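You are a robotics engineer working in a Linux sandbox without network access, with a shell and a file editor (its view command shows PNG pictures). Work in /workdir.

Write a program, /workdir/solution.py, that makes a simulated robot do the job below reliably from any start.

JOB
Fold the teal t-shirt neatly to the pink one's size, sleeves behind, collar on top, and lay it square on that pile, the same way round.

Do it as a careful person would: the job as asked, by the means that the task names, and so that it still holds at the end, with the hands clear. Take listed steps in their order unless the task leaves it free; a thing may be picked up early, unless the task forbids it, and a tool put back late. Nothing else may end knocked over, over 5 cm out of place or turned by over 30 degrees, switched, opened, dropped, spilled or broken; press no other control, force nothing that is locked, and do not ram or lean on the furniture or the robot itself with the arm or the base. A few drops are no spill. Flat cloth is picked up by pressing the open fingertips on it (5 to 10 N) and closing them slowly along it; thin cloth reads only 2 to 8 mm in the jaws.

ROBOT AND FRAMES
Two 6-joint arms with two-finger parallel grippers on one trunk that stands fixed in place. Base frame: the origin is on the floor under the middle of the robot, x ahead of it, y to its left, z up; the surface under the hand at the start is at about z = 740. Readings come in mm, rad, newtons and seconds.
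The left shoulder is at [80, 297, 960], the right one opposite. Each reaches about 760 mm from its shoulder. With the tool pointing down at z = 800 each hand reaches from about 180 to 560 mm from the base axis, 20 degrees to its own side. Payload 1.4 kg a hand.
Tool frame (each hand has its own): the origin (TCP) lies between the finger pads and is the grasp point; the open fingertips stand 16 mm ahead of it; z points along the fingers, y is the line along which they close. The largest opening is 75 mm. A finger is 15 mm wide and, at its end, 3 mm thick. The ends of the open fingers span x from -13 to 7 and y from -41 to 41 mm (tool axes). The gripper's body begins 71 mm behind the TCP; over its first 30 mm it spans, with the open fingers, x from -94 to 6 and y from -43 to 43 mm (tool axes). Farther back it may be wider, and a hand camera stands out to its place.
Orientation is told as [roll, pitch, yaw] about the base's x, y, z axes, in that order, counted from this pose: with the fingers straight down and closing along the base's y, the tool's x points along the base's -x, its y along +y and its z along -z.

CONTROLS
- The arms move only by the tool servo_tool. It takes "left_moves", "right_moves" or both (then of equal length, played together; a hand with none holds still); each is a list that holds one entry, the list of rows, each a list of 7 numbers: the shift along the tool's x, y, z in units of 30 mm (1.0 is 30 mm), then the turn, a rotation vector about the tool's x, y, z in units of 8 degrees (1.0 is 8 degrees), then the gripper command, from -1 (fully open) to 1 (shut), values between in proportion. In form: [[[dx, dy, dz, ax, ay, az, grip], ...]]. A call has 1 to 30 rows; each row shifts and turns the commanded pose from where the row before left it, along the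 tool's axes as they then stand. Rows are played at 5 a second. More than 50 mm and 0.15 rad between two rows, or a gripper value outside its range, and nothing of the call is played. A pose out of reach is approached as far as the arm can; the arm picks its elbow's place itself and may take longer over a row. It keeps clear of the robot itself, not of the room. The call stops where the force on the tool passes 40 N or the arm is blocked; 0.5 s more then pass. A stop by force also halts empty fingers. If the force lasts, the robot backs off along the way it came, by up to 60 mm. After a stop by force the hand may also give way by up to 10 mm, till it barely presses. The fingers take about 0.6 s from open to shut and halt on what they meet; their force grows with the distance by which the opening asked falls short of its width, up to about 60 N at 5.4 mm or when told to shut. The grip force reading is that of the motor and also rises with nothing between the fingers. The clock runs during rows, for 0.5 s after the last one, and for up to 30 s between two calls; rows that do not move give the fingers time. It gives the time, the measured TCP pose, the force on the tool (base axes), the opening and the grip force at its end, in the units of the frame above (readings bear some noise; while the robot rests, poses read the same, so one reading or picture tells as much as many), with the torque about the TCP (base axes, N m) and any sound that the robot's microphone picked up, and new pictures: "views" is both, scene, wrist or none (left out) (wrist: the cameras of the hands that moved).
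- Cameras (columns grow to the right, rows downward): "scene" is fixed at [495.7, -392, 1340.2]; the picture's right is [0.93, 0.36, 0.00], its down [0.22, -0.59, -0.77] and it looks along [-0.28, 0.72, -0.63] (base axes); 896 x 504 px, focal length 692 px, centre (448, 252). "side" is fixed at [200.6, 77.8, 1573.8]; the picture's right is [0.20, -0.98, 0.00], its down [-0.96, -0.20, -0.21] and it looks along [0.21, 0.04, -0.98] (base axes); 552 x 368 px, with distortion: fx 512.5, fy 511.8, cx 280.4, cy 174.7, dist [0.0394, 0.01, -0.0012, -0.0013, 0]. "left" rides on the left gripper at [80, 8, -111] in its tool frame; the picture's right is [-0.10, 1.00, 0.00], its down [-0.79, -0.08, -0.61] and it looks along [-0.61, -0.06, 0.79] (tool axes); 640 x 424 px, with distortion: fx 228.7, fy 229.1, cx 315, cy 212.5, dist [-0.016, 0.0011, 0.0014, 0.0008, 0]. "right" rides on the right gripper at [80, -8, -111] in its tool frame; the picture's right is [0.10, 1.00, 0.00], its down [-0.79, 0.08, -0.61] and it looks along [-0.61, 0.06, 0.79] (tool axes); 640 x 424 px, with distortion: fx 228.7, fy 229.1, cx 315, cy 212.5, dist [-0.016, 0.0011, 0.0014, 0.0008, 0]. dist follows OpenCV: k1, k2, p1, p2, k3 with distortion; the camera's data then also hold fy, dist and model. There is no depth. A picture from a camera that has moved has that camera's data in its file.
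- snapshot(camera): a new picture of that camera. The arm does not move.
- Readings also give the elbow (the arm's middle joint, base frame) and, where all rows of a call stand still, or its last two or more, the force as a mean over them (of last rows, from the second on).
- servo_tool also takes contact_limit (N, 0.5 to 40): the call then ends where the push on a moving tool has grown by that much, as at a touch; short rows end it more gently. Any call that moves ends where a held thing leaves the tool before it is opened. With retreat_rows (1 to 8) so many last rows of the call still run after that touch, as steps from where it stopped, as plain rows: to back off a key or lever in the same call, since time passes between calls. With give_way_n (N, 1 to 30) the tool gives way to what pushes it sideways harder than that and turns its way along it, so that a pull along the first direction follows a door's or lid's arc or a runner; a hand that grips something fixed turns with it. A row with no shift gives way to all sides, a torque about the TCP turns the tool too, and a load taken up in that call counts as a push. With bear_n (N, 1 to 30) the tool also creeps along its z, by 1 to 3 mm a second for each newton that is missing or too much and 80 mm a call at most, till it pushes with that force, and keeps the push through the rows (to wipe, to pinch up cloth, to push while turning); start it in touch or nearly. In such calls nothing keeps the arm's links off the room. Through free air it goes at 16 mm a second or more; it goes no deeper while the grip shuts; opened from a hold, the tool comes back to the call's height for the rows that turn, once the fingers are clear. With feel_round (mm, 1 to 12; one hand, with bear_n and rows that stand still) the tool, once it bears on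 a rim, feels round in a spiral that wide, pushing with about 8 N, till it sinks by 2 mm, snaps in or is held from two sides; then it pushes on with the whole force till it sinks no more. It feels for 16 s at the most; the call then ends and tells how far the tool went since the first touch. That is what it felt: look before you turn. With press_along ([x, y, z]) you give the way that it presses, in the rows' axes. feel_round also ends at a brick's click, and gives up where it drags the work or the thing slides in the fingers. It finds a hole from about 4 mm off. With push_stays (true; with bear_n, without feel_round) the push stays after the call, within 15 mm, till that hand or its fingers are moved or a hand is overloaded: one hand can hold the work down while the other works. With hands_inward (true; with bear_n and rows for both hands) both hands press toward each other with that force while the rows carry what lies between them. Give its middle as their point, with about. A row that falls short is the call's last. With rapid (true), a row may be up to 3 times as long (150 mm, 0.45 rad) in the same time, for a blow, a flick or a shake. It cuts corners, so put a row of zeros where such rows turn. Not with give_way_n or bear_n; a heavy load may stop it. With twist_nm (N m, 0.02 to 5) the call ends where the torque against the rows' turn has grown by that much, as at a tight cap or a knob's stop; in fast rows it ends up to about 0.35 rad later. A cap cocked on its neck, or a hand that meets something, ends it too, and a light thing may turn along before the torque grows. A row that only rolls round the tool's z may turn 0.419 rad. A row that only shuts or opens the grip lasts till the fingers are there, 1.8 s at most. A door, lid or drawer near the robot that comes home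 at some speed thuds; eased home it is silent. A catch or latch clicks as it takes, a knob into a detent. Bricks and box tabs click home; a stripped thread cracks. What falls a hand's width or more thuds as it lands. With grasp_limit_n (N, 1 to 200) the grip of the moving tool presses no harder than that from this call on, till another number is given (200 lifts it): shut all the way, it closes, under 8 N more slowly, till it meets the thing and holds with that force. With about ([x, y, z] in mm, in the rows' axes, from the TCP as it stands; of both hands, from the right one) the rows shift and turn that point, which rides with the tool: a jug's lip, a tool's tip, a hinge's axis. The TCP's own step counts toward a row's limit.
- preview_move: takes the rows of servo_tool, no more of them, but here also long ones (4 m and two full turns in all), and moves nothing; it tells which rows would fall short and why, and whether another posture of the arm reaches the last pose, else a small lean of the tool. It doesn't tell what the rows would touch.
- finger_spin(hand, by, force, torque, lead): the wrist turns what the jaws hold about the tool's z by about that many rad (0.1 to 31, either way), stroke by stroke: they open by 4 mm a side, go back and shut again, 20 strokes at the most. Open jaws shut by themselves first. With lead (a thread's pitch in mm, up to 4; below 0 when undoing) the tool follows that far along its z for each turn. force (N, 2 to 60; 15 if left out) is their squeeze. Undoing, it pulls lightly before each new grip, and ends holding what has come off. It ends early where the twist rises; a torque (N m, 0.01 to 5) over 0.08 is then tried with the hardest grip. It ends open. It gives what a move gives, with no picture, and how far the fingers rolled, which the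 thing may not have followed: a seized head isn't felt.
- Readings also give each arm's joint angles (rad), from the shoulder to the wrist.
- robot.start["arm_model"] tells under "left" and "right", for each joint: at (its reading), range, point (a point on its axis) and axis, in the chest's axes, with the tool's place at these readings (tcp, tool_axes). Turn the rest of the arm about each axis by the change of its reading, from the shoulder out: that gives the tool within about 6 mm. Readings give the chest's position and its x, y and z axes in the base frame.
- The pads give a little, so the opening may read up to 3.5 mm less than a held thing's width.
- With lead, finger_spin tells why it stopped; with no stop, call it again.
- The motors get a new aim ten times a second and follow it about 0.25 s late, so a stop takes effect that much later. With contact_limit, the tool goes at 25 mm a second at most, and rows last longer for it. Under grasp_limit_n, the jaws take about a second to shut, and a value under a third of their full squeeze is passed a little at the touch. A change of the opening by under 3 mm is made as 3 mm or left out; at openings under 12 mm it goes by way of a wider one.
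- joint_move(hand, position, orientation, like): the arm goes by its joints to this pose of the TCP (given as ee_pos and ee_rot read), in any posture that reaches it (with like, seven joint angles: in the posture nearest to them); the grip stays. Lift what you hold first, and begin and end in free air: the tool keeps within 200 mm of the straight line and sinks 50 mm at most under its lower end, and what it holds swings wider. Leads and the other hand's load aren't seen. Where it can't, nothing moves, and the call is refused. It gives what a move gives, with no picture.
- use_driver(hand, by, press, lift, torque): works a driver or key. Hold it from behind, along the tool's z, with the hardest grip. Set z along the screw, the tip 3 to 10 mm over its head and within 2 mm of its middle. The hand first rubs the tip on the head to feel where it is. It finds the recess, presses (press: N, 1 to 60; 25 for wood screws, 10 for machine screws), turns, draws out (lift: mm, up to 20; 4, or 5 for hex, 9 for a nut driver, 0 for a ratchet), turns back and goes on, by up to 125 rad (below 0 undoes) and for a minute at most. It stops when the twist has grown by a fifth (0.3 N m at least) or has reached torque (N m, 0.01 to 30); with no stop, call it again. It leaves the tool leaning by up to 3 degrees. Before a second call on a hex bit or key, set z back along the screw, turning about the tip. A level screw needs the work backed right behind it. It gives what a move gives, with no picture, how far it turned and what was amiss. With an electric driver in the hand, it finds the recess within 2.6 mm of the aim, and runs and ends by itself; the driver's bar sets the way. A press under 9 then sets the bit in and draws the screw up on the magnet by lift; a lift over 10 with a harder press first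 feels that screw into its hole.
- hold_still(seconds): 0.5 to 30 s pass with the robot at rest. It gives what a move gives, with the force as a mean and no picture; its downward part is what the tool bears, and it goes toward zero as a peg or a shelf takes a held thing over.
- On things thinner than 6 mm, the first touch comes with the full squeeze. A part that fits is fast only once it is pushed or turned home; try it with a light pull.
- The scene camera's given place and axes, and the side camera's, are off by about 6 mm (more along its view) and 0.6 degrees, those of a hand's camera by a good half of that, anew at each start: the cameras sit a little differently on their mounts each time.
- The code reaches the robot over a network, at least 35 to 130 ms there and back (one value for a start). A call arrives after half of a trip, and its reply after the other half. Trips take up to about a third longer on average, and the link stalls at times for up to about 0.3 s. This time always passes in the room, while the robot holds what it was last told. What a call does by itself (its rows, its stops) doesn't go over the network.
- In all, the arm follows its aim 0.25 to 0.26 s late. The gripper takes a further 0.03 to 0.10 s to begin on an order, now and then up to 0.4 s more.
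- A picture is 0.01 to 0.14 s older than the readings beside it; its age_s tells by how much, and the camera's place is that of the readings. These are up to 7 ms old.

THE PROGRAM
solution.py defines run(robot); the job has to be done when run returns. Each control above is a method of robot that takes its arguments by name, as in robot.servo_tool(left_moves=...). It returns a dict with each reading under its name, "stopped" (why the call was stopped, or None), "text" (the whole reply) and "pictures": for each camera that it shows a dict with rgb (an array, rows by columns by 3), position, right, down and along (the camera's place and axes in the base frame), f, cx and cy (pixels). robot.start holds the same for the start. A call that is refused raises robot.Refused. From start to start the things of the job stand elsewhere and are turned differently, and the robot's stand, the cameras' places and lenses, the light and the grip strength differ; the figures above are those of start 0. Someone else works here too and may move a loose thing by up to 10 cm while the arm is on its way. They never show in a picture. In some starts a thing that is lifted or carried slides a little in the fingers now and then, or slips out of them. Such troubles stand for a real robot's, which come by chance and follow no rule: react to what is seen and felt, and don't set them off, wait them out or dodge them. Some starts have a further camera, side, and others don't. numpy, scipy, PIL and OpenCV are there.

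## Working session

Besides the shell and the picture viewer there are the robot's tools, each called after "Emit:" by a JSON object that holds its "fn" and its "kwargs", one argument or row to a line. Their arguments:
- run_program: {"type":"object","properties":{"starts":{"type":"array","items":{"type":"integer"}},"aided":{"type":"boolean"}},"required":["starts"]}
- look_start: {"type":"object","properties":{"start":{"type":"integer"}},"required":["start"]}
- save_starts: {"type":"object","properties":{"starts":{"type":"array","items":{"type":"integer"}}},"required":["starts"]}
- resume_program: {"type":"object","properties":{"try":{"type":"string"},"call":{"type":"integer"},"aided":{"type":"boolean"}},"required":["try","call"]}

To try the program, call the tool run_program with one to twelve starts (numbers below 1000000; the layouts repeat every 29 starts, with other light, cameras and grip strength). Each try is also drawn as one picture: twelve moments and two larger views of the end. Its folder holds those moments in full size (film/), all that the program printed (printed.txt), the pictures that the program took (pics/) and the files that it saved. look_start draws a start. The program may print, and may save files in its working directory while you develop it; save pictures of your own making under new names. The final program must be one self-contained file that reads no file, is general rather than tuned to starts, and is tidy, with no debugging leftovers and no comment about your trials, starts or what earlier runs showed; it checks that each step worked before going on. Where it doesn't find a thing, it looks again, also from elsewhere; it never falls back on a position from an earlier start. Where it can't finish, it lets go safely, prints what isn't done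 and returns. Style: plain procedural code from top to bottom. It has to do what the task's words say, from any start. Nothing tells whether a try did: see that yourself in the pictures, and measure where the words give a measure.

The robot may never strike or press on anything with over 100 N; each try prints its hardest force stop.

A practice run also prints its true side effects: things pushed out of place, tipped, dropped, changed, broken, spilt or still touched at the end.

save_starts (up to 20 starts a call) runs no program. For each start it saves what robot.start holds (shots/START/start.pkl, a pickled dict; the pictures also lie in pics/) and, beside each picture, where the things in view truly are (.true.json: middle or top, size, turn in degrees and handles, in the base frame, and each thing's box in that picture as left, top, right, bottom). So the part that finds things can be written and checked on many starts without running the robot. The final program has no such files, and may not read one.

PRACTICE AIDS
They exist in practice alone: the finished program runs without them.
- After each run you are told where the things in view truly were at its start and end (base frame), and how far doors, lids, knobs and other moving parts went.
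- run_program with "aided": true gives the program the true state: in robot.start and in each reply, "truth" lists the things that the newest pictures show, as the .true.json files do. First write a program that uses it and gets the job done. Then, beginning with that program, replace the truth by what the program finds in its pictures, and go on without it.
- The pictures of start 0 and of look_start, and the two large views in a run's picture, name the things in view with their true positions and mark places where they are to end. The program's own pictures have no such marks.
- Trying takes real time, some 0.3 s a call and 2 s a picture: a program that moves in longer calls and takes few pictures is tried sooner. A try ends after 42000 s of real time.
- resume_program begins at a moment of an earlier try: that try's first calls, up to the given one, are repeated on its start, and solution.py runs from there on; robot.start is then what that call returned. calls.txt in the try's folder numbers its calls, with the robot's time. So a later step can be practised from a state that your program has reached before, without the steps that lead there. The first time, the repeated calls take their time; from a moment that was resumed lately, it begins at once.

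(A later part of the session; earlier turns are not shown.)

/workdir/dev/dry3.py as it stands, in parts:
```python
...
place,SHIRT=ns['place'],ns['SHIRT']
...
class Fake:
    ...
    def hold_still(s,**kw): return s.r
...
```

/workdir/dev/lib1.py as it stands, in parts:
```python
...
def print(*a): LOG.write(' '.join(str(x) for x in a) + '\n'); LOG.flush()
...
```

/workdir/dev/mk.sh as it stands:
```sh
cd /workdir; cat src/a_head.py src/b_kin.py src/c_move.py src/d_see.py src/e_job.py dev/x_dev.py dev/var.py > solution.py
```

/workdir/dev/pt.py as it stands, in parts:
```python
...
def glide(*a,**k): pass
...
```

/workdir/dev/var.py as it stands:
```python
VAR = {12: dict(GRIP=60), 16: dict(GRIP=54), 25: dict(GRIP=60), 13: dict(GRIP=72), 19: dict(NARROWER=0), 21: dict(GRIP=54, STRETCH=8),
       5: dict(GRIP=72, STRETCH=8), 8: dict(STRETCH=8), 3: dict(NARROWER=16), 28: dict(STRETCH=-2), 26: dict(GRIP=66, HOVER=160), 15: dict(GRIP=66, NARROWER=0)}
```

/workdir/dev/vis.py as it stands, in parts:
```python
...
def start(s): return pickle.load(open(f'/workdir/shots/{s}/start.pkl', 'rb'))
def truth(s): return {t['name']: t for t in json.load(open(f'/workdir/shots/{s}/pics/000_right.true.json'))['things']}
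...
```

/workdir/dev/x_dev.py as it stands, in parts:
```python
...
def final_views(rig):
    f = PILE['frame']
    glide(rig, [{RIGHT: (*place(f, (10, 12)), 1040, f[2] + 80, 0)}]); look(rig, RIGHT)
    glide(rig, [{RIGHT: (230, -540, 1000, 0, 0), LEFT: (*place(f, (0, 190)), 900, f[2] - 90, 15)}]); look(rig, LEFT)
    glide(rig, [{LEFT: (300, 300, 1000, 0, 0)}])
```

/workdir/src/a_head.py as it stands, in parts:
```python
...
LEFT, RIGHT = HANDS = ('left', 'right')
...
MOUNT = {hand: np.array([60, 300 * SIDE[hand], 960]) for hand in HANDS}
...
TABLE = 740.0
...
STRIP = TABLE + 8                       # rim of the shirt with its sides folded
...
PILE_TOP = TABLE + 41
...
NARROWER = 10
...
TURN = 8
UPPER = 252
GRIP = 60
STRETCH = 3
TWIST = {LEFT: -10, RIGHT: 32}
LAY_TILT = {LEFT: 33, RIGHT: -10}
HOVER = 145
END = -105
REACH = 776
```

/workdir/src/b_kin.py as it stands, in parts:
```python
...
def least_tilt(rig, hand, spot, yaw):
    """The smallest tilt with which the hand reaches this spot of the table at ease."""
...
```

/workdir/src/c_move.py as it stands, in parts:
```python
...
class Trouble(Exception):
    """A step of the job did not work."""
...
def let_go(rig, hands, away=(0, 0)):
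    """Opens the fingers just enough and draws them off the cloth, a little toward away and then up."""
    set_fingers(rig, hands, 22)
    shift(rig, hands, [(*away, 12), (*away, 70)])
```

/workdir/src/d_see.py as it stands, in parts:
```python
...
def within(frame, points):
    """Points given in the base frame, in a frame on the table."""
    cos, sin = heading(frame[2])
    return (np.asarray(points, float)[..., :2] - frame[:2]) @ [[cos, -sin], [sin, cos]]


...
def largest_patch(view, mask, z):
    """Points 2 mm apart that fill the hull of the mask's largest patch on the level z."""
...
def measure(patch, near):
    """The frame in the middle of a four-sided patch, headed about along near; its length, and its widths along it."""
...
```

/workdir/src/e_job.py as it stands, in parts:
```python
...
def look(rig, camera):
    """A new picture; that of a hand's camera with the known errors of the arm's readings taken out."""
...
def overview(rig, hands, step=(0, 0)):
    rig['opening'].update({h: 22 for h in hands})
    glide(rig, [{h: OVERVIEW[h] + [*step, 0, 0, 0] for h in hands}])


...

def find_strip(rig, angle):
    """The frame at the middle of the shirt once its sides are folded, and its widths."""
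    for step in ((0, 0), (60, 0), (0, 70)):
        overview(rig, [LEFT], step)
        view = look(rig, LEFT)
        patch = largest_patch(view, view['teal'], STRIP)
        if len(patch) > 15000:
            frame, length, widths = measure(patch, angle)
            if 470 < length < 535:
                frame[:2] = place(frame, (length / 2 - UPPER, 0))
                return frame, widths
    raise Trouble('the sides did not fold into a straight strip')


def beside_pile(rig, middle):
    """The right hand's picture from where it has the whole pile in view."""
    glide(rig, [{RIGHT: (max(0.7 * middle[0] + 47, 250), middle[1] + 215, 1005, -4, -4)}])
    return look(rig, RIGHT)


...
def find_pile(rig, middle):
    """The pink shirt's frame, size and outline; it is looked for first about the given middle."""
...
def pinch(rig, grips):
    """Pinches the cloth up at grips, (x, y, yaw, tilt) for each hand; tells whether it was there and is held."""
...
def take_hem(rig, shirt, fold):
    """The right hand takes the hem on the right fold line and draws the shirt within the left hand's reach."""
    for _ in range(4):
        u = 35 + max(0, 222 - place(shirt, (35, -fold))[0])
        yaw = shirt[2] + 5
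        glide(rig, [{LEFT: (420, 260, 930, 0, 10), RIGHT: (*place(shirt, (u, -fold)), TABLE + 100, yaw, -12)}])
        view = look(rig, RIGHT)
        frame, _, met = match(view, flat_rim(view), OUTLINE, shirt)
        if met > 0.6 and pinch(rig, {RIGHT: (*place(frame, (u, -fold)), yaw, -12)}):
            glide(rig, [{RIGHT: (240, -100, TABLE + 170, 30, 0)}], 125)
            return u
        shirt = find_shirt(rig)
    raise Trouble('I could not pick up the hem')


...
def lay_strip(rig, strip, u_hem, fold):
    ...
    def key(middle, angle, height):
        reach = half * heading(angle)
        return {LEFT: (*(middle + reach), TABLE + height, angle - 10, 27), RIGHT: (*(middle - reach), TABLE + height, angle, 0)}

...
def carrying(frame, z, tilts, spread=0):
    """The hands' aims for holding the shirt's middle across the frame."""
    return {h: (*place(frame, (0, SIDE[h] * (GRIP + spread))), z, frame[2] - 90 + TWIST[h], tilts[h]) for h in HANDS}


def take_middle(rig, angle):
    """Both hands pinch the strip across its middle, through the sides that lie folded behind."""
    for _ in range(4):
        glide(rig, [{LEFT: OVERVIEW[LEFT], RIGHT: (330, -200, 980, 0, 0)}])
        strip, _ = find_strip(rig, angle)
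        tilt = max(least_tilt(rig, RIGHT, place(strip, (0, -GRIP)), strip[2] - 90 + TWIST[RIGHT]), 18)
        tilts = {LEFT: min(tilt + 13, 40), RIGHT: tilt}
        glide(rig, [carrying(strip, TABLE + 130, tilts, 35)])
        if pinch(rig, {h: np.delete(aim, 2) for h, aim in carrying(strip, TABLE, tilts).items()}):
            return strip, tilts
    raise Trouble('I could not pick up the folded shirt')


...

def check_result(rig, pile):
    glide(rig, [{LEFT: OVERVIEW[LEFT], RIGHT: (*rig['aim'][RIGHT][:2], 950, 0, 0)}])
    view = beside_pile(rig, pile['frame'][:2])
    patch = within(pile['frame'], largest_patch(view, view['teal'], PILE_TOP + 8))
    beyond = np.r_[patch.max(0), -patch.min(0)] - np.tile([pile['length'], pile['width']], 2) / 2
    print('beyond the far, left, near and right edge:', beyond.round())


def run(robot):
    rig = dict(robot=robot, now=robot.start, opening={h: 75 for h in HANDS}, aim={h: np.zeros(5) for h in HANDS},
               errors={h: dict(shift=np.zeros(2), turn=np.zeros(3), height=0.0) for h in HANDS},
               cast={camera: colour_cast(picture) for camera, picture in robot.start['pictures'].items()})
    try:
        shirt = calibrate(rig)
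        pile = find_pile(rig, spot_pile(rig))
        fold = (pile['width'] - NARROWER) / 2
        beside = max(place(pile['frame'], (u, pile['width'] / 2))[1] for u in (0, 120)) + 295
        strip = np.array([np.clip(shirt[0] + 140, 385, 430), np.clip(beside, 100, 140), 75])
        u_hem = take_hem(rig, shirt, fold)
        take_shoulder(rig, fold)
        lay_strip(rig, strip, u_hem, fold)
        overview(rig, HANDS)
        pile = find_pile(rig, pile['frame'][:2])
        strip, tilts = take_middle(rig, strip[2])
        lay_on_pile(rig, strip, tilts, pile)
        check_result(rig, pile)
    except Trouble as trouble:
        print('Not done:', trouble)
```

View /tmp/m1.png

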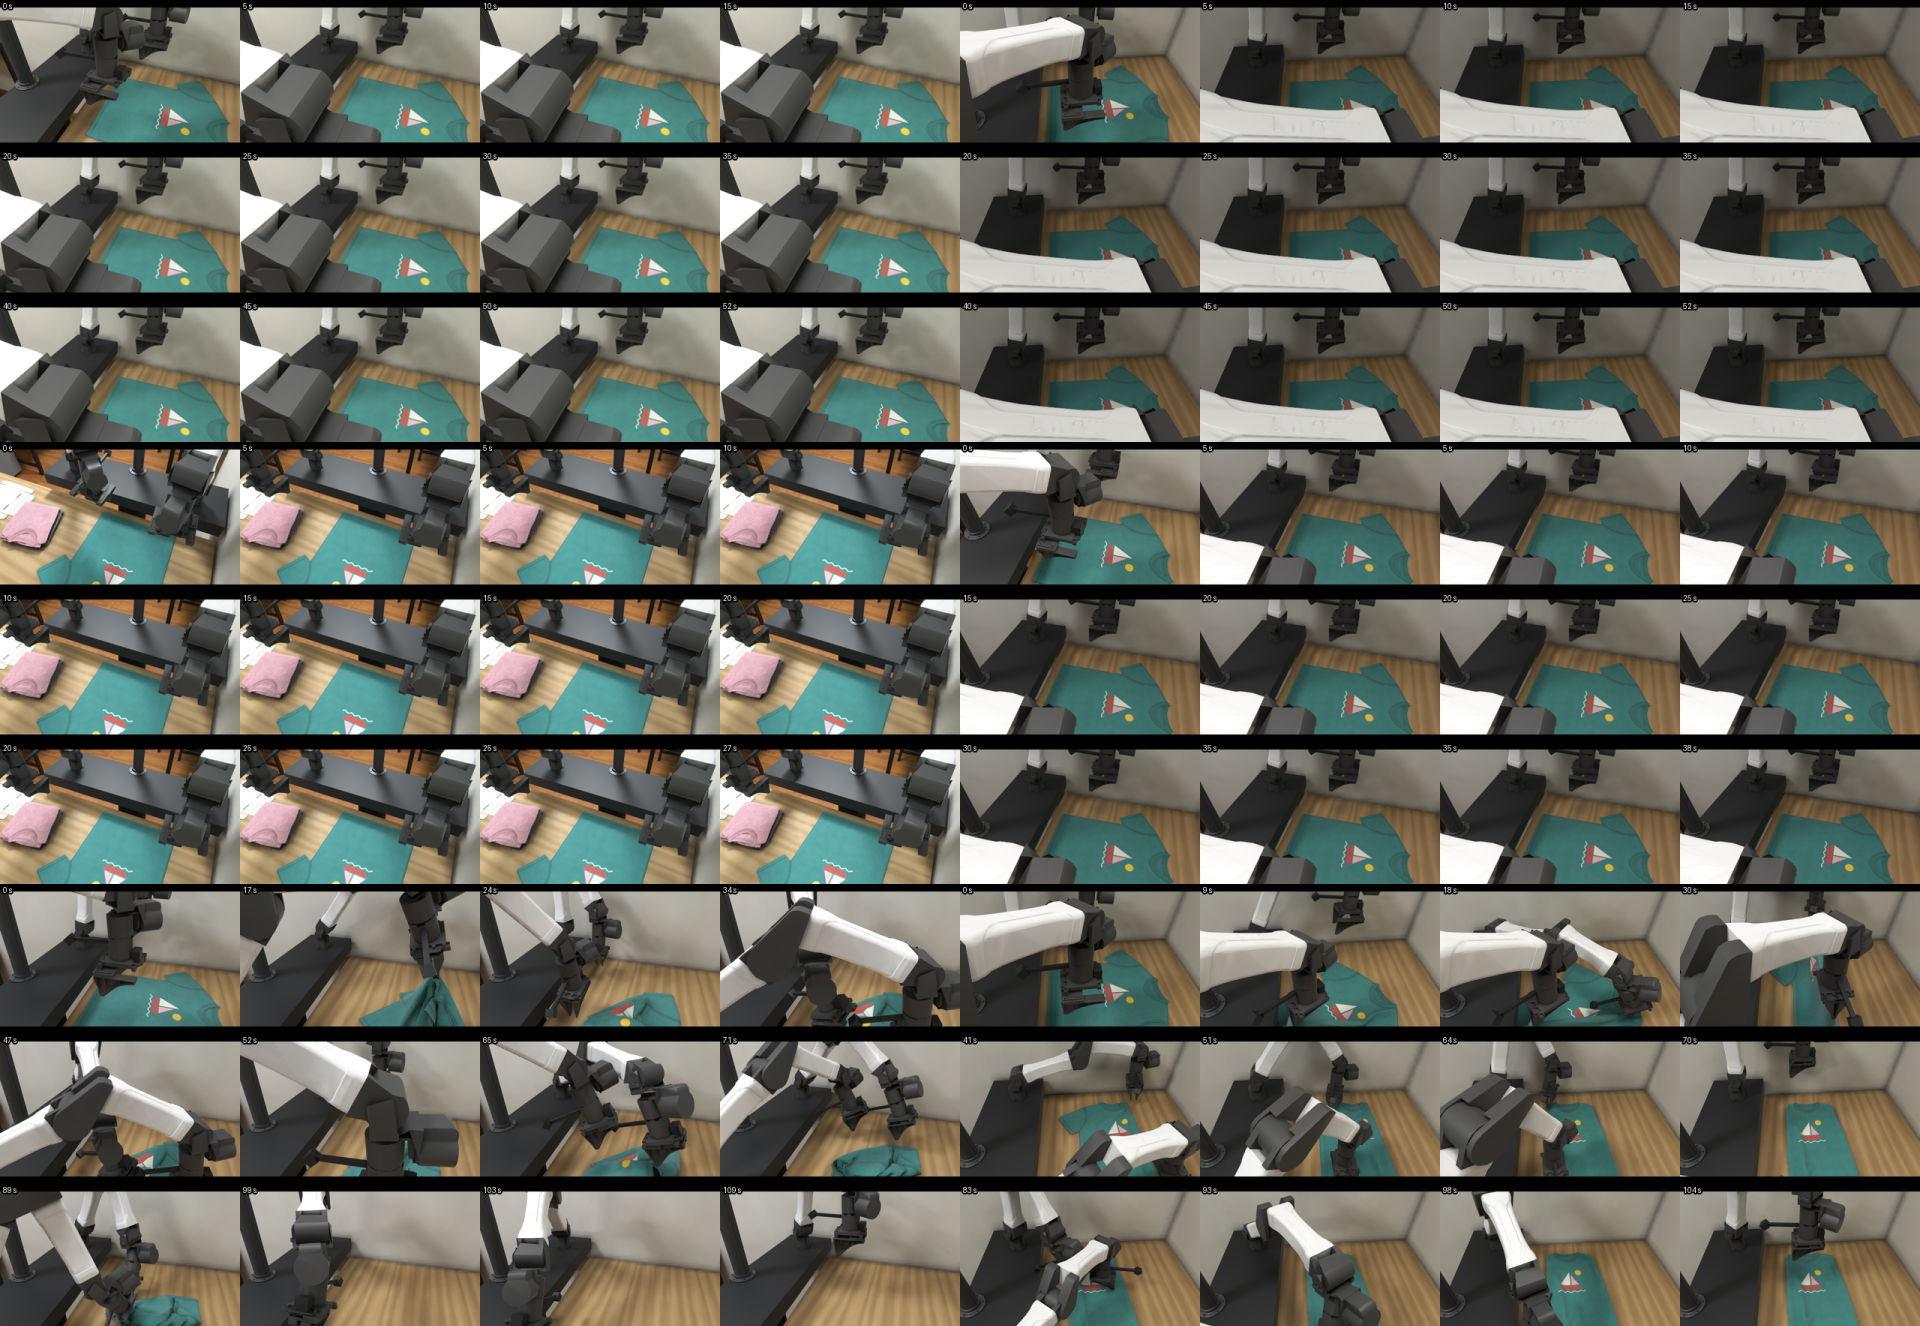

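```bash
cd /workdir; cp -r src dev/src_011; cat dev/dry3.py; python3 - <<'EOF'
import sys; sys.path.insert(0,'/workdir/dev')
import vis, numpy as np
for s in range(29):
    t=vis.truth(s); p=t['folded pink t-shirt']; sh=t['teal t-shirt']; print(s,p['centre'],p['yaw']+90,p.get('size'),np.array(sh['own_corners'])[:2,:2].mean(0), 'side' in vis.start(s)['pictures'])
EOF
```

```text
"""Dry run with drawn pictures: code paths, row limits, reach, rough clearance."""
import sys, os, pickle, json, traceback, numpy as np, cv2
from scipy.spatial.transform import Rotation as Rot
os.environ['DRY']=sys.argv[1]
ns={}; exec(open('/workdir/solution.py').read(), ns)
k={}
for f in ('base','kin','clear'): exec(open(f'/workdir/dev/{f}.py').read(),k)
place,SHIRT=ns['place'],ns['SHIRT']
def col(t,g): return tuple(float(x) for x in ((g+6)*np.exp([t[0],0,t[1]])-6))
def rect(a,b): return np.array([(-a,-b),(a,-b),(a,b),(-a,b)],float)
class Fake:
    class Refused(Exception): pass
    def __init__(s,n):
        s.start=pickle.load(open(f'/workdir/shots/{n}/start.pkl','rb')); T={t['name']:t for t in json.load(open(f'/workdir/shots/{n}/pics/000_scene.true.json'))['things']+json.load(open(f'/workdir/shots/{n}/pics/000_right.true.json'))['things']}
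        t=T['teal t-shirt']; oc=np.array(t['own_corners'])[:,:2]; o=(oc[0]+oc[1])/2; u=np.array(t['neck'][:2])-o
        s.teal=(place(np.r_[o,np.degrees(np.arctan2(u[1],u[0]))],SHIRT),742); p=T['folded pink t-shirt']; s.pile=np.r_[p['centre'][:2],(p['yaw']+90+90)%180-90]
        s.r=dict(s.start); s.r['text']=''; s.mount={}; s.worst={}
        for h in ('left','right'):
            c=s.start['pictures'][h]; p,R=k['pose'](s.start,h); s.mount[h]=(R.T@(np.array(c['position'])-p),np.array([c['right'],c['down'],c['along']])@R)
        s.start['pictures']={c:s.draw(c) for c in s.start['pictures']}
    def draw(s,camera):
        c=dict(s.start['pictures'][camera]); c['dist']=[0]*5
        if camera in s.mount:
            p,R=k['pose'](s.r,camera); c['position']=p+R@s.mount[camera][0]; c['right'],c['down'],c['along']=s.mount[camera][1]@R.T
        A=np.array([c['right'],c['down'],c['along']]); H,W=c['rgb'].shape[:2]; im=np.zeros((H,W,3),np.uint8); im[:]=col((.18,-.3),140)
        yy,xx=np.mgrid[:H,:W]; rays=np.dstack([(xx-c['cx'])/c['f'],(yy-c['cy'])/c.get('fy',c['f']),np.ones((H,W))])@A
        for (poly,z),t in sorted((((place(s.pile,rect(122,107.5)),771),(.25,.06)),(s.teal,(-.57,-.02))),key=lambda a:a[0][1]):
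            P=np.array(c['position'])+rays*((z-c['position'][2])/np.minimum(rays[...,2:],-1e-3)); m=np.zeros((1600,2000),np.uint8); cv2.fillPoly(m,[((poly+[0,1000])[:,::-1]).round().astype(np.int32)],1)
            im[m[np.clip(P[...,0].round(),0,1599).astype(int),np.clip(P[...,1].round()+1000,0,1999).astype(int)]>0]=col(t,130)
        c['rgb']=im; return c
    def snapshot(s,camera):
        return dict(s.r,pictures={camera:s.draw(camera)})
    def preview_move(s,**kw): return dict(text='')
    def hold_still(s,**kw): return s.r
    def servo_tool(s,**kw):
        r=dict(s.r); st=ns['stage'](); P={}; json.dumps(kw); n=len((kw.get('left_moves') or kw.get('right_moves'))[0]); assert 0<n<=30
        for h in('left','right'):
            p,R=k['pose'](r,h); P[h]=[(p,R)]*n
            if h+'_moves' not in kw: continue
            rows=np.array(kw[h+'_moves'][0]); assert len(rows)==n; P[h]=[]
            for row in rows:
                assert np.linalg.norm(row[:3])*30<=50 and np.linalg.norm(row[3:6])*np.radians(8)<=0.15, (st,row)
                p=p+R@row[:3]*30; R=R@Rot.from_rotvec(row[3:6]*np.radians(8)).as_matrix(); P[h].append((p,R))
            if 'bear_n' in kw: p[2]=742-16*R[2,2]
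            r[h+'_ee_pos']=p.tolist(); r[h+'_ee_rot']=Rot.from_matrix(R@k['R0']).as_euler('xyz').tolist(); r[h+'_grip_width']=max(2.5,(1-row[6])*37.5)
        hands=[h for h in P if h+'_moves' in kw]
        g=[k['arm_gap'](a,b) for a,b in zip(P['left'],P['right'])]; m={h[0]:round(float(min(k['margin'](h,*x) for x in P[h])),2) for h in hands}; b={h[0]:round(min(k['body_gap'](h,*x) for x in P[h])) for h in hands}
        w=max(k['wall_y']('left',*x) for x in P['left']); lean={h[0]:round(np.degrees(np.arccos(np.clip(-P[h][-1][1][2,2],-1,1)))) for h in hands}
        bad=min(g)<12 or min(m.values())<-0.01 or min(b.values())<0 or w>410
        if bad or len(sys.argv)>2: print(sys.argv[1],'%-28s rows %d gap %.0f@%d'%(st,n,min(g),np.argmin(g)),'margin',m,'body',b,'wall %.0f'%w,'lean',lean,'<<<' if bad else '')
        fr=sys._getframe()
        loc={}
        while fr: loc.setdefault(fr.f_code.co_name,fr.f_locals); fr=fr.f_back
        if st.startswith('take_shoulder') and not hasattr(s,'pulled'): s.pulled=1; s.teal=(place(np.r_[np.array([590,85])-484*ns['heading'](12),12],SHIRT),742)
        if st.startswith('lay_strip'): s.teal=(place(loc['lay_strip']['strip'],rect(250,103)+[8,0]),745)
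        if st.startswith('lay_on_pile/let_go'): s.teal=(place(s.pile,rect(122,107)),792)
        r['clock']+=n*0.2+0.6; r['pictures']={}; s.r=r; return r
f=Fake(int(sys.argv[1])%29); ns['run'](f); print(sys.argv[1],'time %.0f'%f.r['clock'])
0 [334.0, -323.0, 771.0] 0.0 [215.0, 244.0, 21.0] [229.5 116.5] True
1 [324.0, -346.0, 771.0] 0.0 [215.0, 244.0, 21.0] [172.5 121.5] True
2 [348.0, -340.0, 771.0] 4.0 [215.0, 244.0, 21.0] [216. 155.] True
3 [388.0, -301.0, 771.0] -10.0 [215.0, 244.0, 21.0] [192. 172.] True
4 [391.0, -301.0, 771.0] -7.0 [215.0, 244.0, 21.0] [181.5 133.5] True
5 [339.0, -323.0, 771.0] -10.0 [215.0, 244.0, 21.0] [187.  95.] True
6 [360.0, -296.0, 771.0] -10.0 [215.0, 244.0, 21.0] [191.5 156. ] True
7 [391.0, -349.0, 771.0] 1.0 [215.0, 244.0, 21.0] [175.  122.5] True
8 [404.0, -269.0, 771.0] -2.0 [215.0, 244.0, 21.0] [246.5 204. ] True
9 [391.0, -296.0, 771.0] -12.0 [215.0, 244.0, 21.0] [226. 114.] True
10 [405.0, -330.0, 771.0] 8.0 [215.0, 244.0, 21.0] [179.5 138. ] True
11 [379.0, -293.0, 771.0] 2.0 [215.0, 244.0, 21.0] [202.5 155. ] True
12 [310.0, -289.0, 771.0] 0.0 [215.0, 244.0, 21.0] [187.  95.] True
13 [500.0, -288.0, 771.0] 6.0 [215.0, 244.0, 21.0] [213.5 180.5] True
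14 [374.0, -306.0, 771.0] 9.0 [215.0, 244.0, 21.0] [212.5 158. ] True
15 [359.0, -287.0, 771.0] -7.0 [215.0, 244.0, 21.0] [174.5 183.5] True
16 [312.0, -311.0, 771.0] 0.0 [215.0, 244.0, 21.0] [220.5 116.5] True
17 [433.0, -314.0, 771.0] -11.0 [215.0, 244.0, 21.0] [213.5 137.5] True
18 [388.0, -283.0, 771.0] 5.0 [215.0, 244.0, 21.0] [230.  205.5] True
19 [335.0, -276.0, 771.0] -10.0 [215.0, 244.0, 21.0] [187.  95.] True
20 [441.0, -340.0, 771.0] 4.0 [215.0, 244.0, 21.0] [227.5 147.5] True
21 [396.0, -340.0, 771.0] 12.0 [215.0, 244.0, 21.0] [187.  95.] True
22 [335.0, -330.0, 771.0] 9.0 [215.0, 244.0, 21.0] [224.5 160.5] True
23 [420.0, -300.0, 771.0] 3.0 [215.0, 244.0, 21.0] [213.5 118.5] True
24 [334.0, -294.0, 771.0] -5.0 [215.0, 244.0, 21.0] [175.5 119.5] True
25 [442.0, -330.0, 771.0] -7.0 [215.0, 244.0, 21.0] [264.5 149. ] True
26 [360.0, -336.0, 771.0] 14.0 [215.0, 244.0, 21.0] [187.  95.] True
27 [463.0, -305.0, 771.0] 1.0 [215.0, 244.0, 21.0] [285. 167.] True
28 [460.0, -272.0, 771.0] -1.0 [215.0, 244.0, 21.0] [232.5 181. ] True
```

```bash
cd /workdir; python3 - <<'EOF'
import re
p='src/e_job.py'; s=open(p).read()
a=s.index('def find_strip'); b=s.index('def beside_pile')
s=s[:a]+'''def find_strip(rig, strip):
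    """The frame between the shoulders once the sides are folded, and the widths of the shirt's upper half."""
    for step in ((0, 0), (30, -50), (-40, 60)):
        glide(rig, [{LEFT: (*(place(strip, (70, 0)) + step), 1000, -12, 0)}])
        view = look(rig, LEFT)
        patch = largest_patch(view, view['teal'], STRIP)
        if len(patch) > 15000:
            u = within(strip, patch)[:, 0]
            frame, length, widths = measure(patch[u > u.max() - 280], strip[2])
            if widths.max() < 250:
                frame[:2] = place(frame, (length / 2 - UPPER, 0))
                return frame, widths
    raise Trouble('the sides did not fold into a straight strip')


'''+s[b:]
s=s.replace('''        return {LEFT: (*(middle + reach), TABLE + height, angle - 10, 27), RIGHT: (*(middle - reach), TABLE + height, angle, 0)}''',
'''        return {LEFT: (*(middle + reach), TABLE + height, angle - 25, 20),
                RIGHT: (*(middle - reach), max(TABLE + height, PILE_TOP + 15), angle - 5, 0)}''')
s=s.replace("place(shirt, (35, -fold))[0])","place(shirt, (35, -fold))[0])").replace("u_hem = take_hem(rig, shirt, fold)","u_hem = take_hem(rig, shirt, fold - TAPER)")
a=s.index('def take_middle'); b=s.index('def check_result')
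s=s[:a]+'''def take_middle(rig, strip):
    """Both hands pinch the strip at the shoulders, through the sleeves that lie folded behind."""
    for _ in range(4):
        glide(rig, [{RIGHT: (330, -260, 980, 0, 0)}])
        frame, _ = find_strip(rig, strip)
        tilt = max(least_tilt(rig, RIGHT, place(frame, (0, -GRIP)), frame[2] - 90 + TWIST[RIGHT]), 18)
        tilts = {LEFT: min(tilt + 10, 30), RIGHT: tilt}
        glide(rig, [carrying(frame, TABLE + 130, tilts, 35)])
        if pinch(rig, {h: np.delete(aim, 2) for h, aim in carrying(frame, TABLE, tilts).items()}):
            return frame, tilts
    raise Trouble('I could not pick up the folded shirt')


def lay_on_pile(rig, strip, tilts, pile):
    """Hangs the strip from its shoulders and lays it on the pile to and fro: hem half face down, collar half on top."""
    hang = 500 - UPPER - 13
    high = PILE_TOP + hang + 18

    def over(u):
        return np.r_[place(pile['frame'], (u, 0)), pile['frame'][2]]

    ahead = next(u for u in range(HOVER, -200, -3) if np.linalg.norm(place(over(u), (0, GRIP)) - MOUNT[LEFT][:2]) < REACH)
    back = next(u for u in range(-135, 0, 3) if over(u)[0] > 205)

    def between(way, turned, z):
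        frame = strip + np.array([way ** 1.5, way, turned]) * (over(ahead) - strip)
        return carrying(frame, z, {h: tilts[h] + turned * (LAY_TILT[h] - tilts[h]) for h in HANDS}, STRETCH)

    def lay(way):
        glide(rig, [carrying(over(u), PILE_TOP + height, LAY_TILT, STRETCH) for u, height in way], 110)

    glide(rig, [between(0.1, 0.03, TABLE + 170), between(0.3, 0.15, TABLE + 350), between(0.45, 0.4, high)], 125)
    glide(rig, [between(0.7, 0.85, high), between(1, 1, high)], 100)
    rig['robot'].hold_still(seconds=1.0)
    line = hang + 15 - ahead
    lay([(ahead, hang - 5), (ahead - 30, hang - 30), (0, line)])
    lay([(back, line + back), (max(back, -115), line - 157)])
    lay([(-15, 105), (END - 15, 62), (END, 52), (END, 22)])
    let_go(rig, HANDS)


'''+s[b:]
s=s.replace('''        beside = max(place(pile['frame'], (u, pile['width'] / 2))[1] for u in (0, 120)) + 295
        strip = np.array([np.clip(shirt[0] + 140, 385, 430), np.clip(beside, 100, 140), 75])
''','''        strip = np.array([372.0, -115, 82])
''').replace('''        overview(rig, HANDS)
        pile = find_pile(rig, pile['frame'][:2])
        strip, tilts = take_middle(rig, strip[2])''','''        strip, tilts = take_middle(rig, strip)''')
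open(p,'w').write(s)
p='src/a_head.py'; s=open(p).read()
s=s.replace('UPPER = 252','UPPER = 62\nTAPER = 0').replace('GRIP = 60','GRIP = 65').replace('HOVER = 145','HOVER = 108').replace('END = -105','END = 66').replace('REACH = 776','REACH = 752').replace('LAY_TILT = {LEFT: 33, RIGHT: -10}','LAY_TILT = {LEFT: 33, RIGHT: 0}')
open(p,'w').write(s)
EOF
echo 'VAR = {}' > dev/var.py; bash dev/mk.sh; cd /tmp/dry; python3 /workdir/dev/dry3.py 12 v;  python3 /workdir/dev/dry3.py 25 v | tail -22
```

```text
12 calibrate/overview           rows 4 gap 113@3 margin {'l': 0.03, 'r': 0.06} body {'l': 99, 'r': 99} wall 335 lean {'l': 1, 'r': 4} 
12 spot_pile/overview           rows 2 gap 113@0 margin {'r': 0.06} body {'r': 99} wall 313 lean {'r': 4} 
12 find_pile/beside_pile        rows 2 gap 87@1 margin {'r': 0.06} body {'r': 99} wall 313 lean {'r': 5} 
12 find_pile/beside_pile        rows 3 gap 91@0 margin {'r': 0.06} body {'r': 99} wall 313 lean {'r': 6} 
12 take_hem                     rows 6 gap 102@0 margin {'l': 0.06, 'r': 0.07} body {'l': 99, 'r': 14} wall 339 lean {'l': 10, 'r': 12} 
12 take_hem/pinch               rows 3 gap 149@0 margin {'r': 0.48} body {'r': 14} wall 339 lean {'r': 12} 
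12 take_hem/pinch               rows 3 gap 167@0 margin {'r': 0.64} body {'r': 14} wall 339 lean {'r': 12} 
12 take_hem/pinch/bear          rows 8 gap 175@1 margin {'r': 0.69} body {'r': 12} wall 339 lean {'r': 12} 
12 take_hem/pinch/bear          rows 11 gap 182@1 margin {'r': 0.73} body {'r': 12} wall 339 lean {'r': 12} 
12 take_hem/pinch/set_fingers   rows 2 gap 183@0 margin {'r': 0.73} body {'r': 12} wall 339 lean {'r': 12} 
12 take_hem/pinch/shift         rows 4 gap 161@3 margin {'r': 0.58} body {'r': 13} wall 339 lean {'r': 12} 
12 take_hem                     rows 8 gap 161@0 margin {'r': 0.38} body {'r': 14} wall 339 lean {'r': 0} 
12 take_shoulder/find_shoulder  rows 5 gap 108@4 margin {'l': 0.06} body {'l': 99} wall 331 lean {'l': 13} 
12 take_shoulder/pinch          rows 7 gap 25@5 margin {'l': 0.05} body {'l': 99} wall 257 lean {'l': 34} 
12 take_shoulder/pinch          rows 3 gap 29@0 margin {'l': 0.07} body {'l': 99} wall 178 lean {'l': 33} 
12 take_shoulder/pinch/bear     rows 8 gap 31@6 margin {'l': 0.1} body {'l': 99} wall 176 lean {'l': 33} 
12 take_shoulder/pinch/bear     rows 11 gap 29@10 margin {'l': 0.27} body {'l': 225} wall 176 lean {'l': 33} 
12 take_shoulder/pinch/set_finger rows 2 gap 29@0 margin {'l': 0.47} body {'l': 225} wall 176 lean {'l': 33} 
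12 take_shoulder/pinch/shift    rows 4 gap 23@3 margin {'l': 0.41} body {'l': 99} wall 185 lean {'l': 33} 
12 lay_strip                    rows 22 gap 31@0 margin {'l': 0.04, 'r': 0.04} body {'l': 99, 'r': 55} wall 305 lean {'l': 40, 'r': 28} 
12 lay_strip                    rows 27 gap 209@12 margin {'l': 0.06, 'r': 0.05} body {'l': 99, 'r': 61} wall 307 lean {'l': 20, 'r': 0} 
12 lay_strip/let_go/set_fingers rows 2 gap 215@0 margin {'l': 0.49, 'r': 0.67} body {'l': 99, 'r': 99} wall 212 lean {'l': 20, 'r': 0} 
12 lay_strip/let_go/shift       rows 5 gap 215@0 margin {'l': 0.18, 'r': 0.41} body {'l': 99, 'r': 99} wall 222 lean {'l': 20, 'r': 0} 
12 take_middle                  rows 12 gap 207@3 margin {'r': 0.11} body {'r': 99} wall 222 lean {'r': 0} 
12 take_middle/find_strip       rows 11 gap 138@10 margin {'l': 0.07} body {'l': 99} wall 231 lean {'l': 19} 
12 take_middle/find_strip       rows 3 gap 108@2 margin {'l': 0.08} body {'l': 99} wall 224 lean {'l': 28} 
12 take_middle/find_strip       rows 5 gap 113@0 margin {'l': 0.06} body {'l': 99} wall 253 lean {'l': 10} 
12 take_middle                  rows 10 gap 42@5 margin {'l': 0.05, 'r': 0.05} body {'l': 74, 'r': 99} wall 317 lean {'l': 28, 'r': 25} 
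12 take_middle/pinch            rows 4 gap 14@1 margin {'l': 0.67, 'r': 0.08} body {'l': 26, 'r': 99} wall 306 lean {'l': 28, 'r': 18} 
12 take_middle/pinch            rows 3 gap 18@0 margin {'l': 0.64, 'r': 0.28} body {'l': 26, 'r': 99} wall 252 lean {'l': 28, 'r': 18} 
12 take_middle/pinch/bear       rows 8 gap 20@0 margin {'l': 0.6, 'r': 0.32} body {'l': 19, 'r': 99} wall 244 lean {'l': 28, 'r': 18} 
12 take_middle/pinch/bear       rows 11 gap 28@0 margin {'l': 0.52, 'r': 0.42} body {'l': 4, 'r': 159} wall 241 lean {'l': 28, 'r': 18} 
12 take_middle/pinch/set_fingers rows 2 gap 39@0 margin {'l': 0.52, 'r': 0.56} body {'l': 4, 'r': 159} wall 241 lean {'l': 28, 'r': 18} 
12 take_middle/pinch/shift      rows 4 gap 24@3 margin {'l': 0.55, 'r': 0.49} body {'l': 6, 'r': 99} wall 268 lean {'l': 23, 'r': 18} 
12 lay_on_pile                  rows 21 gap 7@10 margin {'l': 0.03, 'r': 0.03} body {'l': 19, 'r': 99} wall 303 lean {'l': 55, 'r': 52} <<<
12 lay_on_pile                  rows 13 gap 101@0 margin {'l': 0.03, 'r': 0.04} body {'l': 99, 'r': 99} wall 298 lean {'l': 80, 'r': 46} 
12 lay_on_pile/lay              rows 9 gap 94@8 margin {'l': 0.03, 'r': 0.05} body {'l': 99, 'r': 99} wall 229 lean {'l': 55, 'r': 28} 
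12 lay_on_pile/lay              rows 11 gap 46@9 margin {'l': 0.12, 'r': 0.04} body {'l': 74, 'r': 59} wall 208 lean {'l': 33, 'r': 0} 
12 lay_on_pile/lay              rows 12 gap 46@0 margin {'l': 0.1, 'r': 0.21} body {'l': 70, 'r': 67} wall 156 lean {'l': 36, 'r': 0} 
12 lay_on_pile/let_go/set_fingers rows 2 gap 52@0 margin {'l': 0.19, 'r': 0.74} body {'l': 99, 'r': 99} wall 122 lean {'l': 36, 'r': 0} 
12 lay_on_pile/let_go/shift     rows 4 gap 52@0 margin {'l': 0.14, 'r': 0.48} body {'l': 99, 'r': 99} wall 139 lean {'l': 39, 'r': 0} 
12 check_result                 rows 15 gap 65@0 margin {'l': 0.03, 'r': 0.17} body {'l': 99, 'r': 99} wall 313 lean {'l': 1, 'r': 0} 
12 check_result/beside_pile     rows 9 gap 103@8 margin {'r': 0.05} body {'r': 99} wall 313 lean {'r': 6} 
beyond the far, left, near and right edge: [ 2. -2.  0.  2.]
12 time 90
25 lay_strip/let_go/set_fingers rows 2 gap 215@0 margin {'l': 0.49, 'r': 0.67} body {'l': 99, 'r': 99} wall 212 lean {'l': 20, 'r': 0} 
25 lay_strip/let_go/shift       rows 5 gap 215@0 margin {'l': 0.16, 'r': 0.4} body {'l': 99, 'r': 99} wall 222 lean {'l': 20, 'r': 0} 
25 take_middle                  rows 12 gap 207@3 margin {'r': 0.11} body {'r': 99} wall 222 lean {'r': 0} 
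25 take_middle/find_strip       rows 11 gap 139@10 margin {'l': 0.07} body {'l': 99} wall 231 lean {'l': 19} 
25 take_middle                  rows 11 gap 15@5 margin {'l': 0.09, 'r': 0.1} body {'l': 76, 'r': 99} wall 306 lean {'l': 29, 'r': 29} 
25 take_middle/pinch            rows 4 gap 10@1 margin {'l': 0.76, 'r': 0.05} body {'l': 54, 'r': 99} wall 296 lean {'l': 29, 'r': 19} <<<
25 take_middle/pinch            rows 3 gap 14@0 margin {'l': 0.74, 'r': 0.07} body {'l': 54, 'r': 99} wall 247 lean {'l': 29, 'r': 19} 
25 take_middle/pinch/bear       rows 8 gap 16@0 margin {'l': 0.69, 'r': 0.14} body {'l': 47, 'r': 99} wall 241 lean {'l': 29, 'r': 19} 
25 take_middle/pinch/bear       rows 11 gap 25@0 margin {'l': 0.6, 'r': 0.28} body {'l': 30, 'r': 183} wall 239 lean {'l': 29, 'r': 19} 
25 take_middle/pinch/set_fingers rows 2 gap 38@0 margin {'l': 0.6, 'r': 0.45} body {'l': 30, 'r': 183} wall 239 lean {'l': 29, 'r': 19} 
25 take_middle/pinch/shift      rows 4 gap 38@3 margin {'l': 0.61, 'r': 0.37} body {'l': 30, 'r': 99} wall 269 lean {'l': 29, 'r': 19} 
25 lay_on_pile                  rows 21 gap 5@11 margin {'l': 0.04, 'r': 0.04} body {'l': 34, 'r': 99} wall 287 lean {'l': 61, 'r': 56} <<<
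25 lay_on_pile                  rows 17 gap 89@16 margin {'l': -0.07, 'r': 0.03} body {'l': 99, 'r': 99} wall 279 lean {'l': 115, 'r': 55} <<<
25 lay_on_pile/lay              rows 9 gap 90@0 margin {'l': -0.01, 'r': 0.03} body {'l': 99, 'r': 99} wall 195 lean {'l': 78, 'r': 31} 
25 lay_on_pile/lay              rows 12 gap 71@9 margin {'l': 0.04, 'r': 0.03} body {'l': 99, 'r': 99} wall 194 lean {'l': 48, 'r': 0} 
25 lay_on_pile/lay              rows 13 gap 75@1 margin {'l': 0.06, 'r': 0.16} body {'l': 99, 'r': 99} wall 160 lean {'l': 63, 'r': 0} 
25 lay_on_pile/let_go/set_fingers rows 2 gap 94@0 margin {'l': 0.07, 'r': 0.39} body {'l': 218, 'r': 99} wall 130 lean {'l': 63, 'r': 0} 
25 lay_on_pile/let_go/shift     rows 4 gap 94@1 margin {'l': 0.04, 'r': 0.14} body {'l': 99, 'r': 99} wall 140 lean {'l': 66, 'r': 0} 
25 check_result                 rows 18 gap 103@0 margin {'l': 0.03, 'r': 0.06} body {'l': 99, 'r': 99} wall 313 lean {'l': 1, 'r': 10} 
25 check_result/beside_pile     rows 9 gap 156@8 margin {'r': 0.06} body {'r': 99} wall 313 lean {'r': 7} 
beyond the far, left, near and right edge: [ 3. -1. -1.  2.]
25 time 89
```

```bash
cd /workdir; python3 - <<'EOF'
p='src/e_job.py'; s=open(p).read()
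s=s.replace('''    back = next(u for u in range(-135, 0, 3) if over(u)[0] > 205)
''','''    fold = (ahead + END + 8 - hang) / 2
    back = next(u for u in np.arange(fold - 12, 0, 3) if over(u)[0] > 205)
''').replace("(max(back, -115), line - 157)","(max(back, fold + 7), line + fold - 35)").replace("(-15, 105)","((fold + END) / 2 + 12, 105)")
s=s.replace("between(0.1, 0.03, TABLE + 170), between(0.3, 0.15, TABLE + 350), between(0.45, 0.4, high)","between(0.1, 0.1, TABLE + 170), between(0.3, 0.4, TABLE + 350), between(0.45, 0.7, high)").replace("between(0.7, 0.85, high)","between(0.7, 1, high)")
open(p,'w').write(s)
p='src/a_head.py'; s=open(p).read()
s=s.replace('REACH = 752','REACH = 740')
open(p,'w').write(s)
EOF
cat > dev/var.py <<'EOF'
VAR = {12: dict(GRIP=65), 19: dict(GRIP=58), 25: dict(GRIP=65), 13: dict(GRIP=75), 21: dict(GRIP=65, TAPER=15), 26: dict(GRIP=58, TAPER=15),
       5: dict(GRIP=75, TAPER=15), 8: dict(GRIP=65, STRETCH=9), 3: dict(GRIP=75, STRETCH=9), 28: dict(GRIP=58, UPPER=78), 15: dict(GRIP=65, UPPER=78), 18: dict(GRIP=65, NARROWER=20)}
EOF
sed -i "s/^SHOW = .*/SHOW = ('lay_on_pile', 'lay_on_pile\/lay', 'take_middle\/pinch\/set_fingers')/" dev/x_dev.py
sed -i "s/glide(rig, \[{RIGHT: (\*place(f, (10, 12)), 1040, f\[2\] + 80, 0)}\])/glide(rig, [{RIGHT: (*place(f, (0, -25)), 1040, f[2] + 88, 0)}])/" dev/x_dev.py
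bash dev/mk.sh; cd /tmp/dry; for s in 12 19 25 13 21 26 5 8 3 28 15 18; do python3 /workdir/dev/dry3.py $s & [ $(jobs -r | wc -l) -ge 2 ] && wait -n; done; wait
```

```text
19 take_middle/pinch            rows 4 gap 5@1 margin {'l': 0.69, 'r': 0.18} body {'l': 33, 'r': 99} wall 303 lean {'l': 28, 'r': 18} <<<
19 take_middle/pinch            rows 3 gap 9@0 margin {'l': 0.67, 'r': 0.34} body {'l': 33, 'r': 99} wall 250 lean {'l': 28, 'r': 18} <<<
19 take_middle/pinch/bear       rows 8 gap 11@0 margin {'l': 0.62, 'r': 0.39} body {'l': 26, 'r': 99} wall 243 lean {'l': 28, 'r': 18} <<<
beyond the far, left, near and right edge: [ 3. -1.  0.  2.]
19 time 89
beyond the far, left, near and right edge: [ 2. -2.  0.  2.]
12 time 90
25 take_middle/pinch            rows 4 gap 10@1 margin {'l': 0.76, 'r': 0.05} body {'l': 54, 'r': 99} wall 296 lean {'l': 29, 'r': 19} <<<
beyond the far, left, near and right edge: [ 3. -1. -1.  2.]
25 time 88
beyond the far, left, near and right edge: [ 1. -1. -1.  3.]
13 time 88
beyond the far, left, near and right edge: [ 2. -3. -0.  2.]
21 time 89
26 take_middle/pinch            rows 4 gap 5@1 margin {'l': 0.69, 'r': 0.18} body {'l': 32, 'r': 99} wall 303 lean {'l': 28, 'r': 18} <<<
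26 take_middle/pinch            rows 3 gap 9@0 margin {'l': 0.67, 'r': 0.34} body {'l': 32, 'r': 99} wall 250 lean {'l': 28, 'r': 18} <<<
26 take_middle/pinch/bear       rows 8 gap 12@0 margin {'l': 0.62, 'r': 0.38} body {'l': 26, 'r': 99} wall 243 lean {'l': 28, 'r': 18} <<<
26 lay_on_pile                  rows 21 gap 10@5 margin {'l': 0.04, 'r': 0.07} body {'l': 17, 'r': 99} wall 304 lean {'l': 59, 'r': 50} <<<
beyond the far, left, near and right edge: [ 2. -2.  0.  2.]
26 time 89
5 take_middle/pinch/bear       rows 11 gap 42@0 margin {'l': 0.48, 'r': 0.36} body {'l': -6, 'r': 168} wall 241 lean {'l': 28, 'r': 18} <<<
5 take_middle/pinch/set_fingers rows 2 gap 55@0 margin {'l': 0.48, 'r': 0.5} body {'l': -6, 'r': 168} wall 241 lean {'l': 28, 'r': 18} <<<
5 take_middle/pinch/shift      rows 4 gap 30@1 margin {'l': 0.53, 'r': 0.43} body {'l': -2, 'r': 99} wall 271 lean {'l': 23, 'r': 18} <<<
beyond the far, left, near and right edge: [ 3. -1.  0.  2.]
5 time 90
beyond the far, left, near and right edge: [ 2. -0. -0.  3.]
8 time 90
3 take_middle/pinch/bear       rows 11 gap 42@0 margin {'l': 0.48, 'r': 0.35} body {'l': -6, 'r': 168} wall 242 lean {'l': 28, 'r': 18} <<<
3 take_middle/pinch/set_fingers rows 2 gap 55@0 margin {'l': 0.48, 'r': 0.5} body {'l': -6, 'r': 168} wall 242 lean {'l': 28, 'r': 18} <<<
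3 take_middle/pinch/shift      rows 4 gap 31@1 margin {'l': 0.53, 'r': 0.43} body {'l': -2, 'r': 99} wall 271 lean {'l': 23, 'r': 18} <<<
beyond the far, left, near and right edge: [ 3. -1.  0.  2.]
3 time 91
28 take_middle                  rows 10 gap 11@5 margin {'l': 0.13, 'r': 0.03} body {'l': 79, 'r': 99} wall 293 lean {'l': 28, 'r': 25} <<<
28 take_middle/pinch            rows 4 gap 1@1 margin {'l': 0.84, 'r': 0.08} body {'l': 59, 'r': 99} wall 284 lean {'l': 28, 'r': 18} <<<
28 take_middle/pinch            rows 3 gap 6@0 margin {'l': 0.82, 'r': 0.28} body {'l': 59, 'r': 99} wall 237 lean {'l': 28, 'r': 18} <<<
28 take_middle/pinch/bear       rows 8 gap 8@0 margin {'l': 0.77, 'r': 0.32} body {'l': 52, 'r': 99} wall 231 lean {'l': 28, 'r': 18} <<<
28 lay_on_pile                  rows 20 gap 9@5 margin {'l': 0.04, 'r': 0.05} body {'l': 42, 'r': 99} wall 294 lean {'l': 61, 'r': 49} <<<
beyond the far, left, near and right edge: [ 2. -2. -1.  2.]
28 time 87
beyond the far, left, near and right edge: [ 2. -2. -0.  1.]
15 time 90
beyond the far, left, near and right edge: [ 2. -1.  0.  2.]
18 time 90
```

```bash
cd /workdir; cat dev/clear.py; cat > /tmp/g.py <<'EOF'
import numpy as np, itertools
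ns={}
for f in ('a_head','b_kin','d_see'): exec(open(f'/workdir/src/{f}.py').read(),ns)
k={}
for f in ('base','kin','clear'): exec(open(f'/workdir/dev/{f}.py').read(),k)
res=[]
for head,tl,tr,wl,wr in itertools.product((75,82,90),(24,30,36),(14,20),(-20,-10,0,10),(12,22,32)):
    f=np.array([400,80,head]); o=[]
    for z in (745,790,830):
        P={}
        for h,s,t,w in (('left',1,tl,wl),('right',-1,tr,wr)):
            R=ns['tool_axes'](head-90+w,t); tip=np.r_[ns['place'](f,(0,s*60)),z]; P[h]=(tip-16*R[:,2],R)
        o.append((k['arm_gap'](P['left'],P['right']),k['body_gap']('left',*P['left']),k['margin']('right',*P['right'])))
    o=np.array(o); res.append((round(o[:,0].min()),head,tl,tr,wl,wr,round(o[:,1].min()),round(o[0,2],2),round(o[2,2],2)))
for r in sorted(res,reverse=True):
    if r[7]>0.05 and r[2]<=30 and r[0]>15: print(r)
EOF
python3 /tmp/g.py | head -50
```

```text
# rough clearance model fitted to preview_move replies (dev only)
def _frames(h,p,R):
    q=ik(h,p,R)
    if q is None: return None,None
    e=np.array([np.cos(q[0]),np.sin(q[0]),0]); up=np.array([0,0,1.]); d=lambda a: e*np.sin(a)+up*np.cos(a)
    S=np.array([60,300*SIDE[h],960.])+20*e; E=S+264*d(q[1]); W=E+252.3*d(q[1]+q[2]-0.24); pitch=q[1]+q[2]+q[3]
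    V=W+74*d(pitch); b=d(pitch-np.pi/2); E2=E+60*d(q[1]+q[2]-np.pi/2)
    lin=lambda a,b,n:[a+(b-a)*t for t in np.linspace(0,1,n)]
    T=lambda x,y,z:p+R@np.array([x,y*SIDE[h],z])
    g=[lin(S,E,6),lin(E2,W,7),lin(W,V,3),[V+b*40],[V+b*65],lin(T(-44,0,-166),T(-44,0,-110),3),
       [T(-75,20,-85),T(-75,-20,-85)],[T(-10,25,-85),T(-10,-25,-85)],[T(80,8,-111)],[T(20,8,-115),T(50,8,-113)],[T(0,0,0),T(-10,0,-30)],[T(-40,0,-60)]]
    return np.array([x for a in g for x in a]),np.array([i for i,a in enumerate(g) for x in a])
_RA=np.array([48.9,52.1,36,35,34.1,32,18,20.5,10,15.8,8,14.8]); _RP=np.array([45,40,40,35,30,40,30.7,22.4,6,6.9,30,22.4])
def arm_gap(l,r):
    a,G=_frames('left',*l); b,_=_frames('right',*r)
    if a is None or b is None: return -99
    return (np.linalg.norm(a[:,None]-b[None],axis=2)-_RA[G][:,None]-_RA[G][None]).min()
def body_gap(h,p,R):
    P,G=_frames(h,p,R)
    if P is None: return -99
    d=np.stack([P[:,0]-181.4,P[:,2]-865],-1); box=np.linalg.norm(np.maximum(d,0),axis=-1)+np.minimum(d.max(-1),0)-_RP[G]
    mount=np.where(P[:,2]<1000,np.hypot(P[:,0]-60,np.abs(P[:,1])-300)-70-_RP[G],99)
    return min(box[G>1].min(),mount[G>1].min())
def wall_y(h,p,R):
    P,G=_frames(h,p,R)
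    return 999 if P is None else (P[:,1]+np.maximum(_RA,22)[G])[G>0].max()
(16, 75, 30, 20, -10, 32, 38, np.float64(0.5), np.float64(0.33))
(16, 75, 30, 20, -20, 32, 50, np.float64(0.5), np.float64(0.33))
```

```bash
cd /workdir; cat > /tmp/g.py <<'EOF'
import numpy as np, itertools
ns={}
for f in ('a_head','b_kin','d_see'): exec(open(f'/workdir/src/{f}.py').read(),ns)
k={}
for f in ('base','kin','clear'): exec(open(f'/workdir/dev/{f}.py').read(),k)
res=[]
for (x,y),tl,tr,wl,wr in itertools.product(((400,60),(400,100),(385,100),(400,20)),(24,30,36),(8,14,20),(-35,-20,-5),(20,32,42)):
    head=82; f=np.array([x,y,head]); o=[]
    for z in (745,790,830):
        P={}
        for h,s,t,w in (('left',1,tl,wl),('right',-1,tr,wr)):
            R=ns['tool_axes'](head-90+w,t); tip=np.r_[ns['place'](f,(0,s*60)),z]; P[h]=(tip-16*R[:,2],R)
        o.append((k['arm_gap'](P['left'],P['right']),k['body_gap']('left',*P['left']),k['margin']('right',*P['right'])))
    o=np.array(o); res.append((round(o[:,0].min()),x,y,tl,tr,wl,wr,round(o[:,1].min()),float(round(o[0,2],2)),float(round(o[2,2],2))))
for r in sorted(res,reverse=True):
    if r[8]>0.05 and r[0]>15 and r[3]<=30: print(r)
EOF
python3 /tmp/g.py | head -40
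```

```text
(21, 400, 20, 30, 14, -20, 42, 40, 0.6, 0.44)
(21, 400, 20, 30, 14, -20, 32, 40, 0.59, 0.44)
(19, 400, 20, 30, 14, -5, 42, 26, 0.6, 0.44)
(19, 400, 20, 30, 14, -5, 32, 26, 0.59, 0.44)
(19, 400, 20, 30, 14, -35, 42, 62, 0.6, 0.44)
(19, 400, 20, 30, 14, -35, 32, 62, 0.59, 0.44)
(18, 400, 60, 30, 14, -35, 42, 62, 0.32, 0.06)
(18, 400, 20, 30, 8, -20, 32, 40, 0.3, 0.03)
(18, 400, 20, 30, 8, -35, 32, 62, 0.3, 0.03)
(17, 400, 60, 30, 14, -20, 42, 40, 0.32, 0.06)
(17, 400, 60, 30, 14, -20, 32, 40, 0.31, 0.04)
(17, 400, 60, 30, 14, -35, 32, 62, 0.31, 0.04)
(17, 385, 100, 30, 20, -20, 42, 25, 0.44, 0.25)
(16, 400, 20, 30, 8, -20, 42, 40, 0.3, 0.02)
(16, 400, 20, 30, 8, -35, 42, 62, 0.3, 0.02)
```

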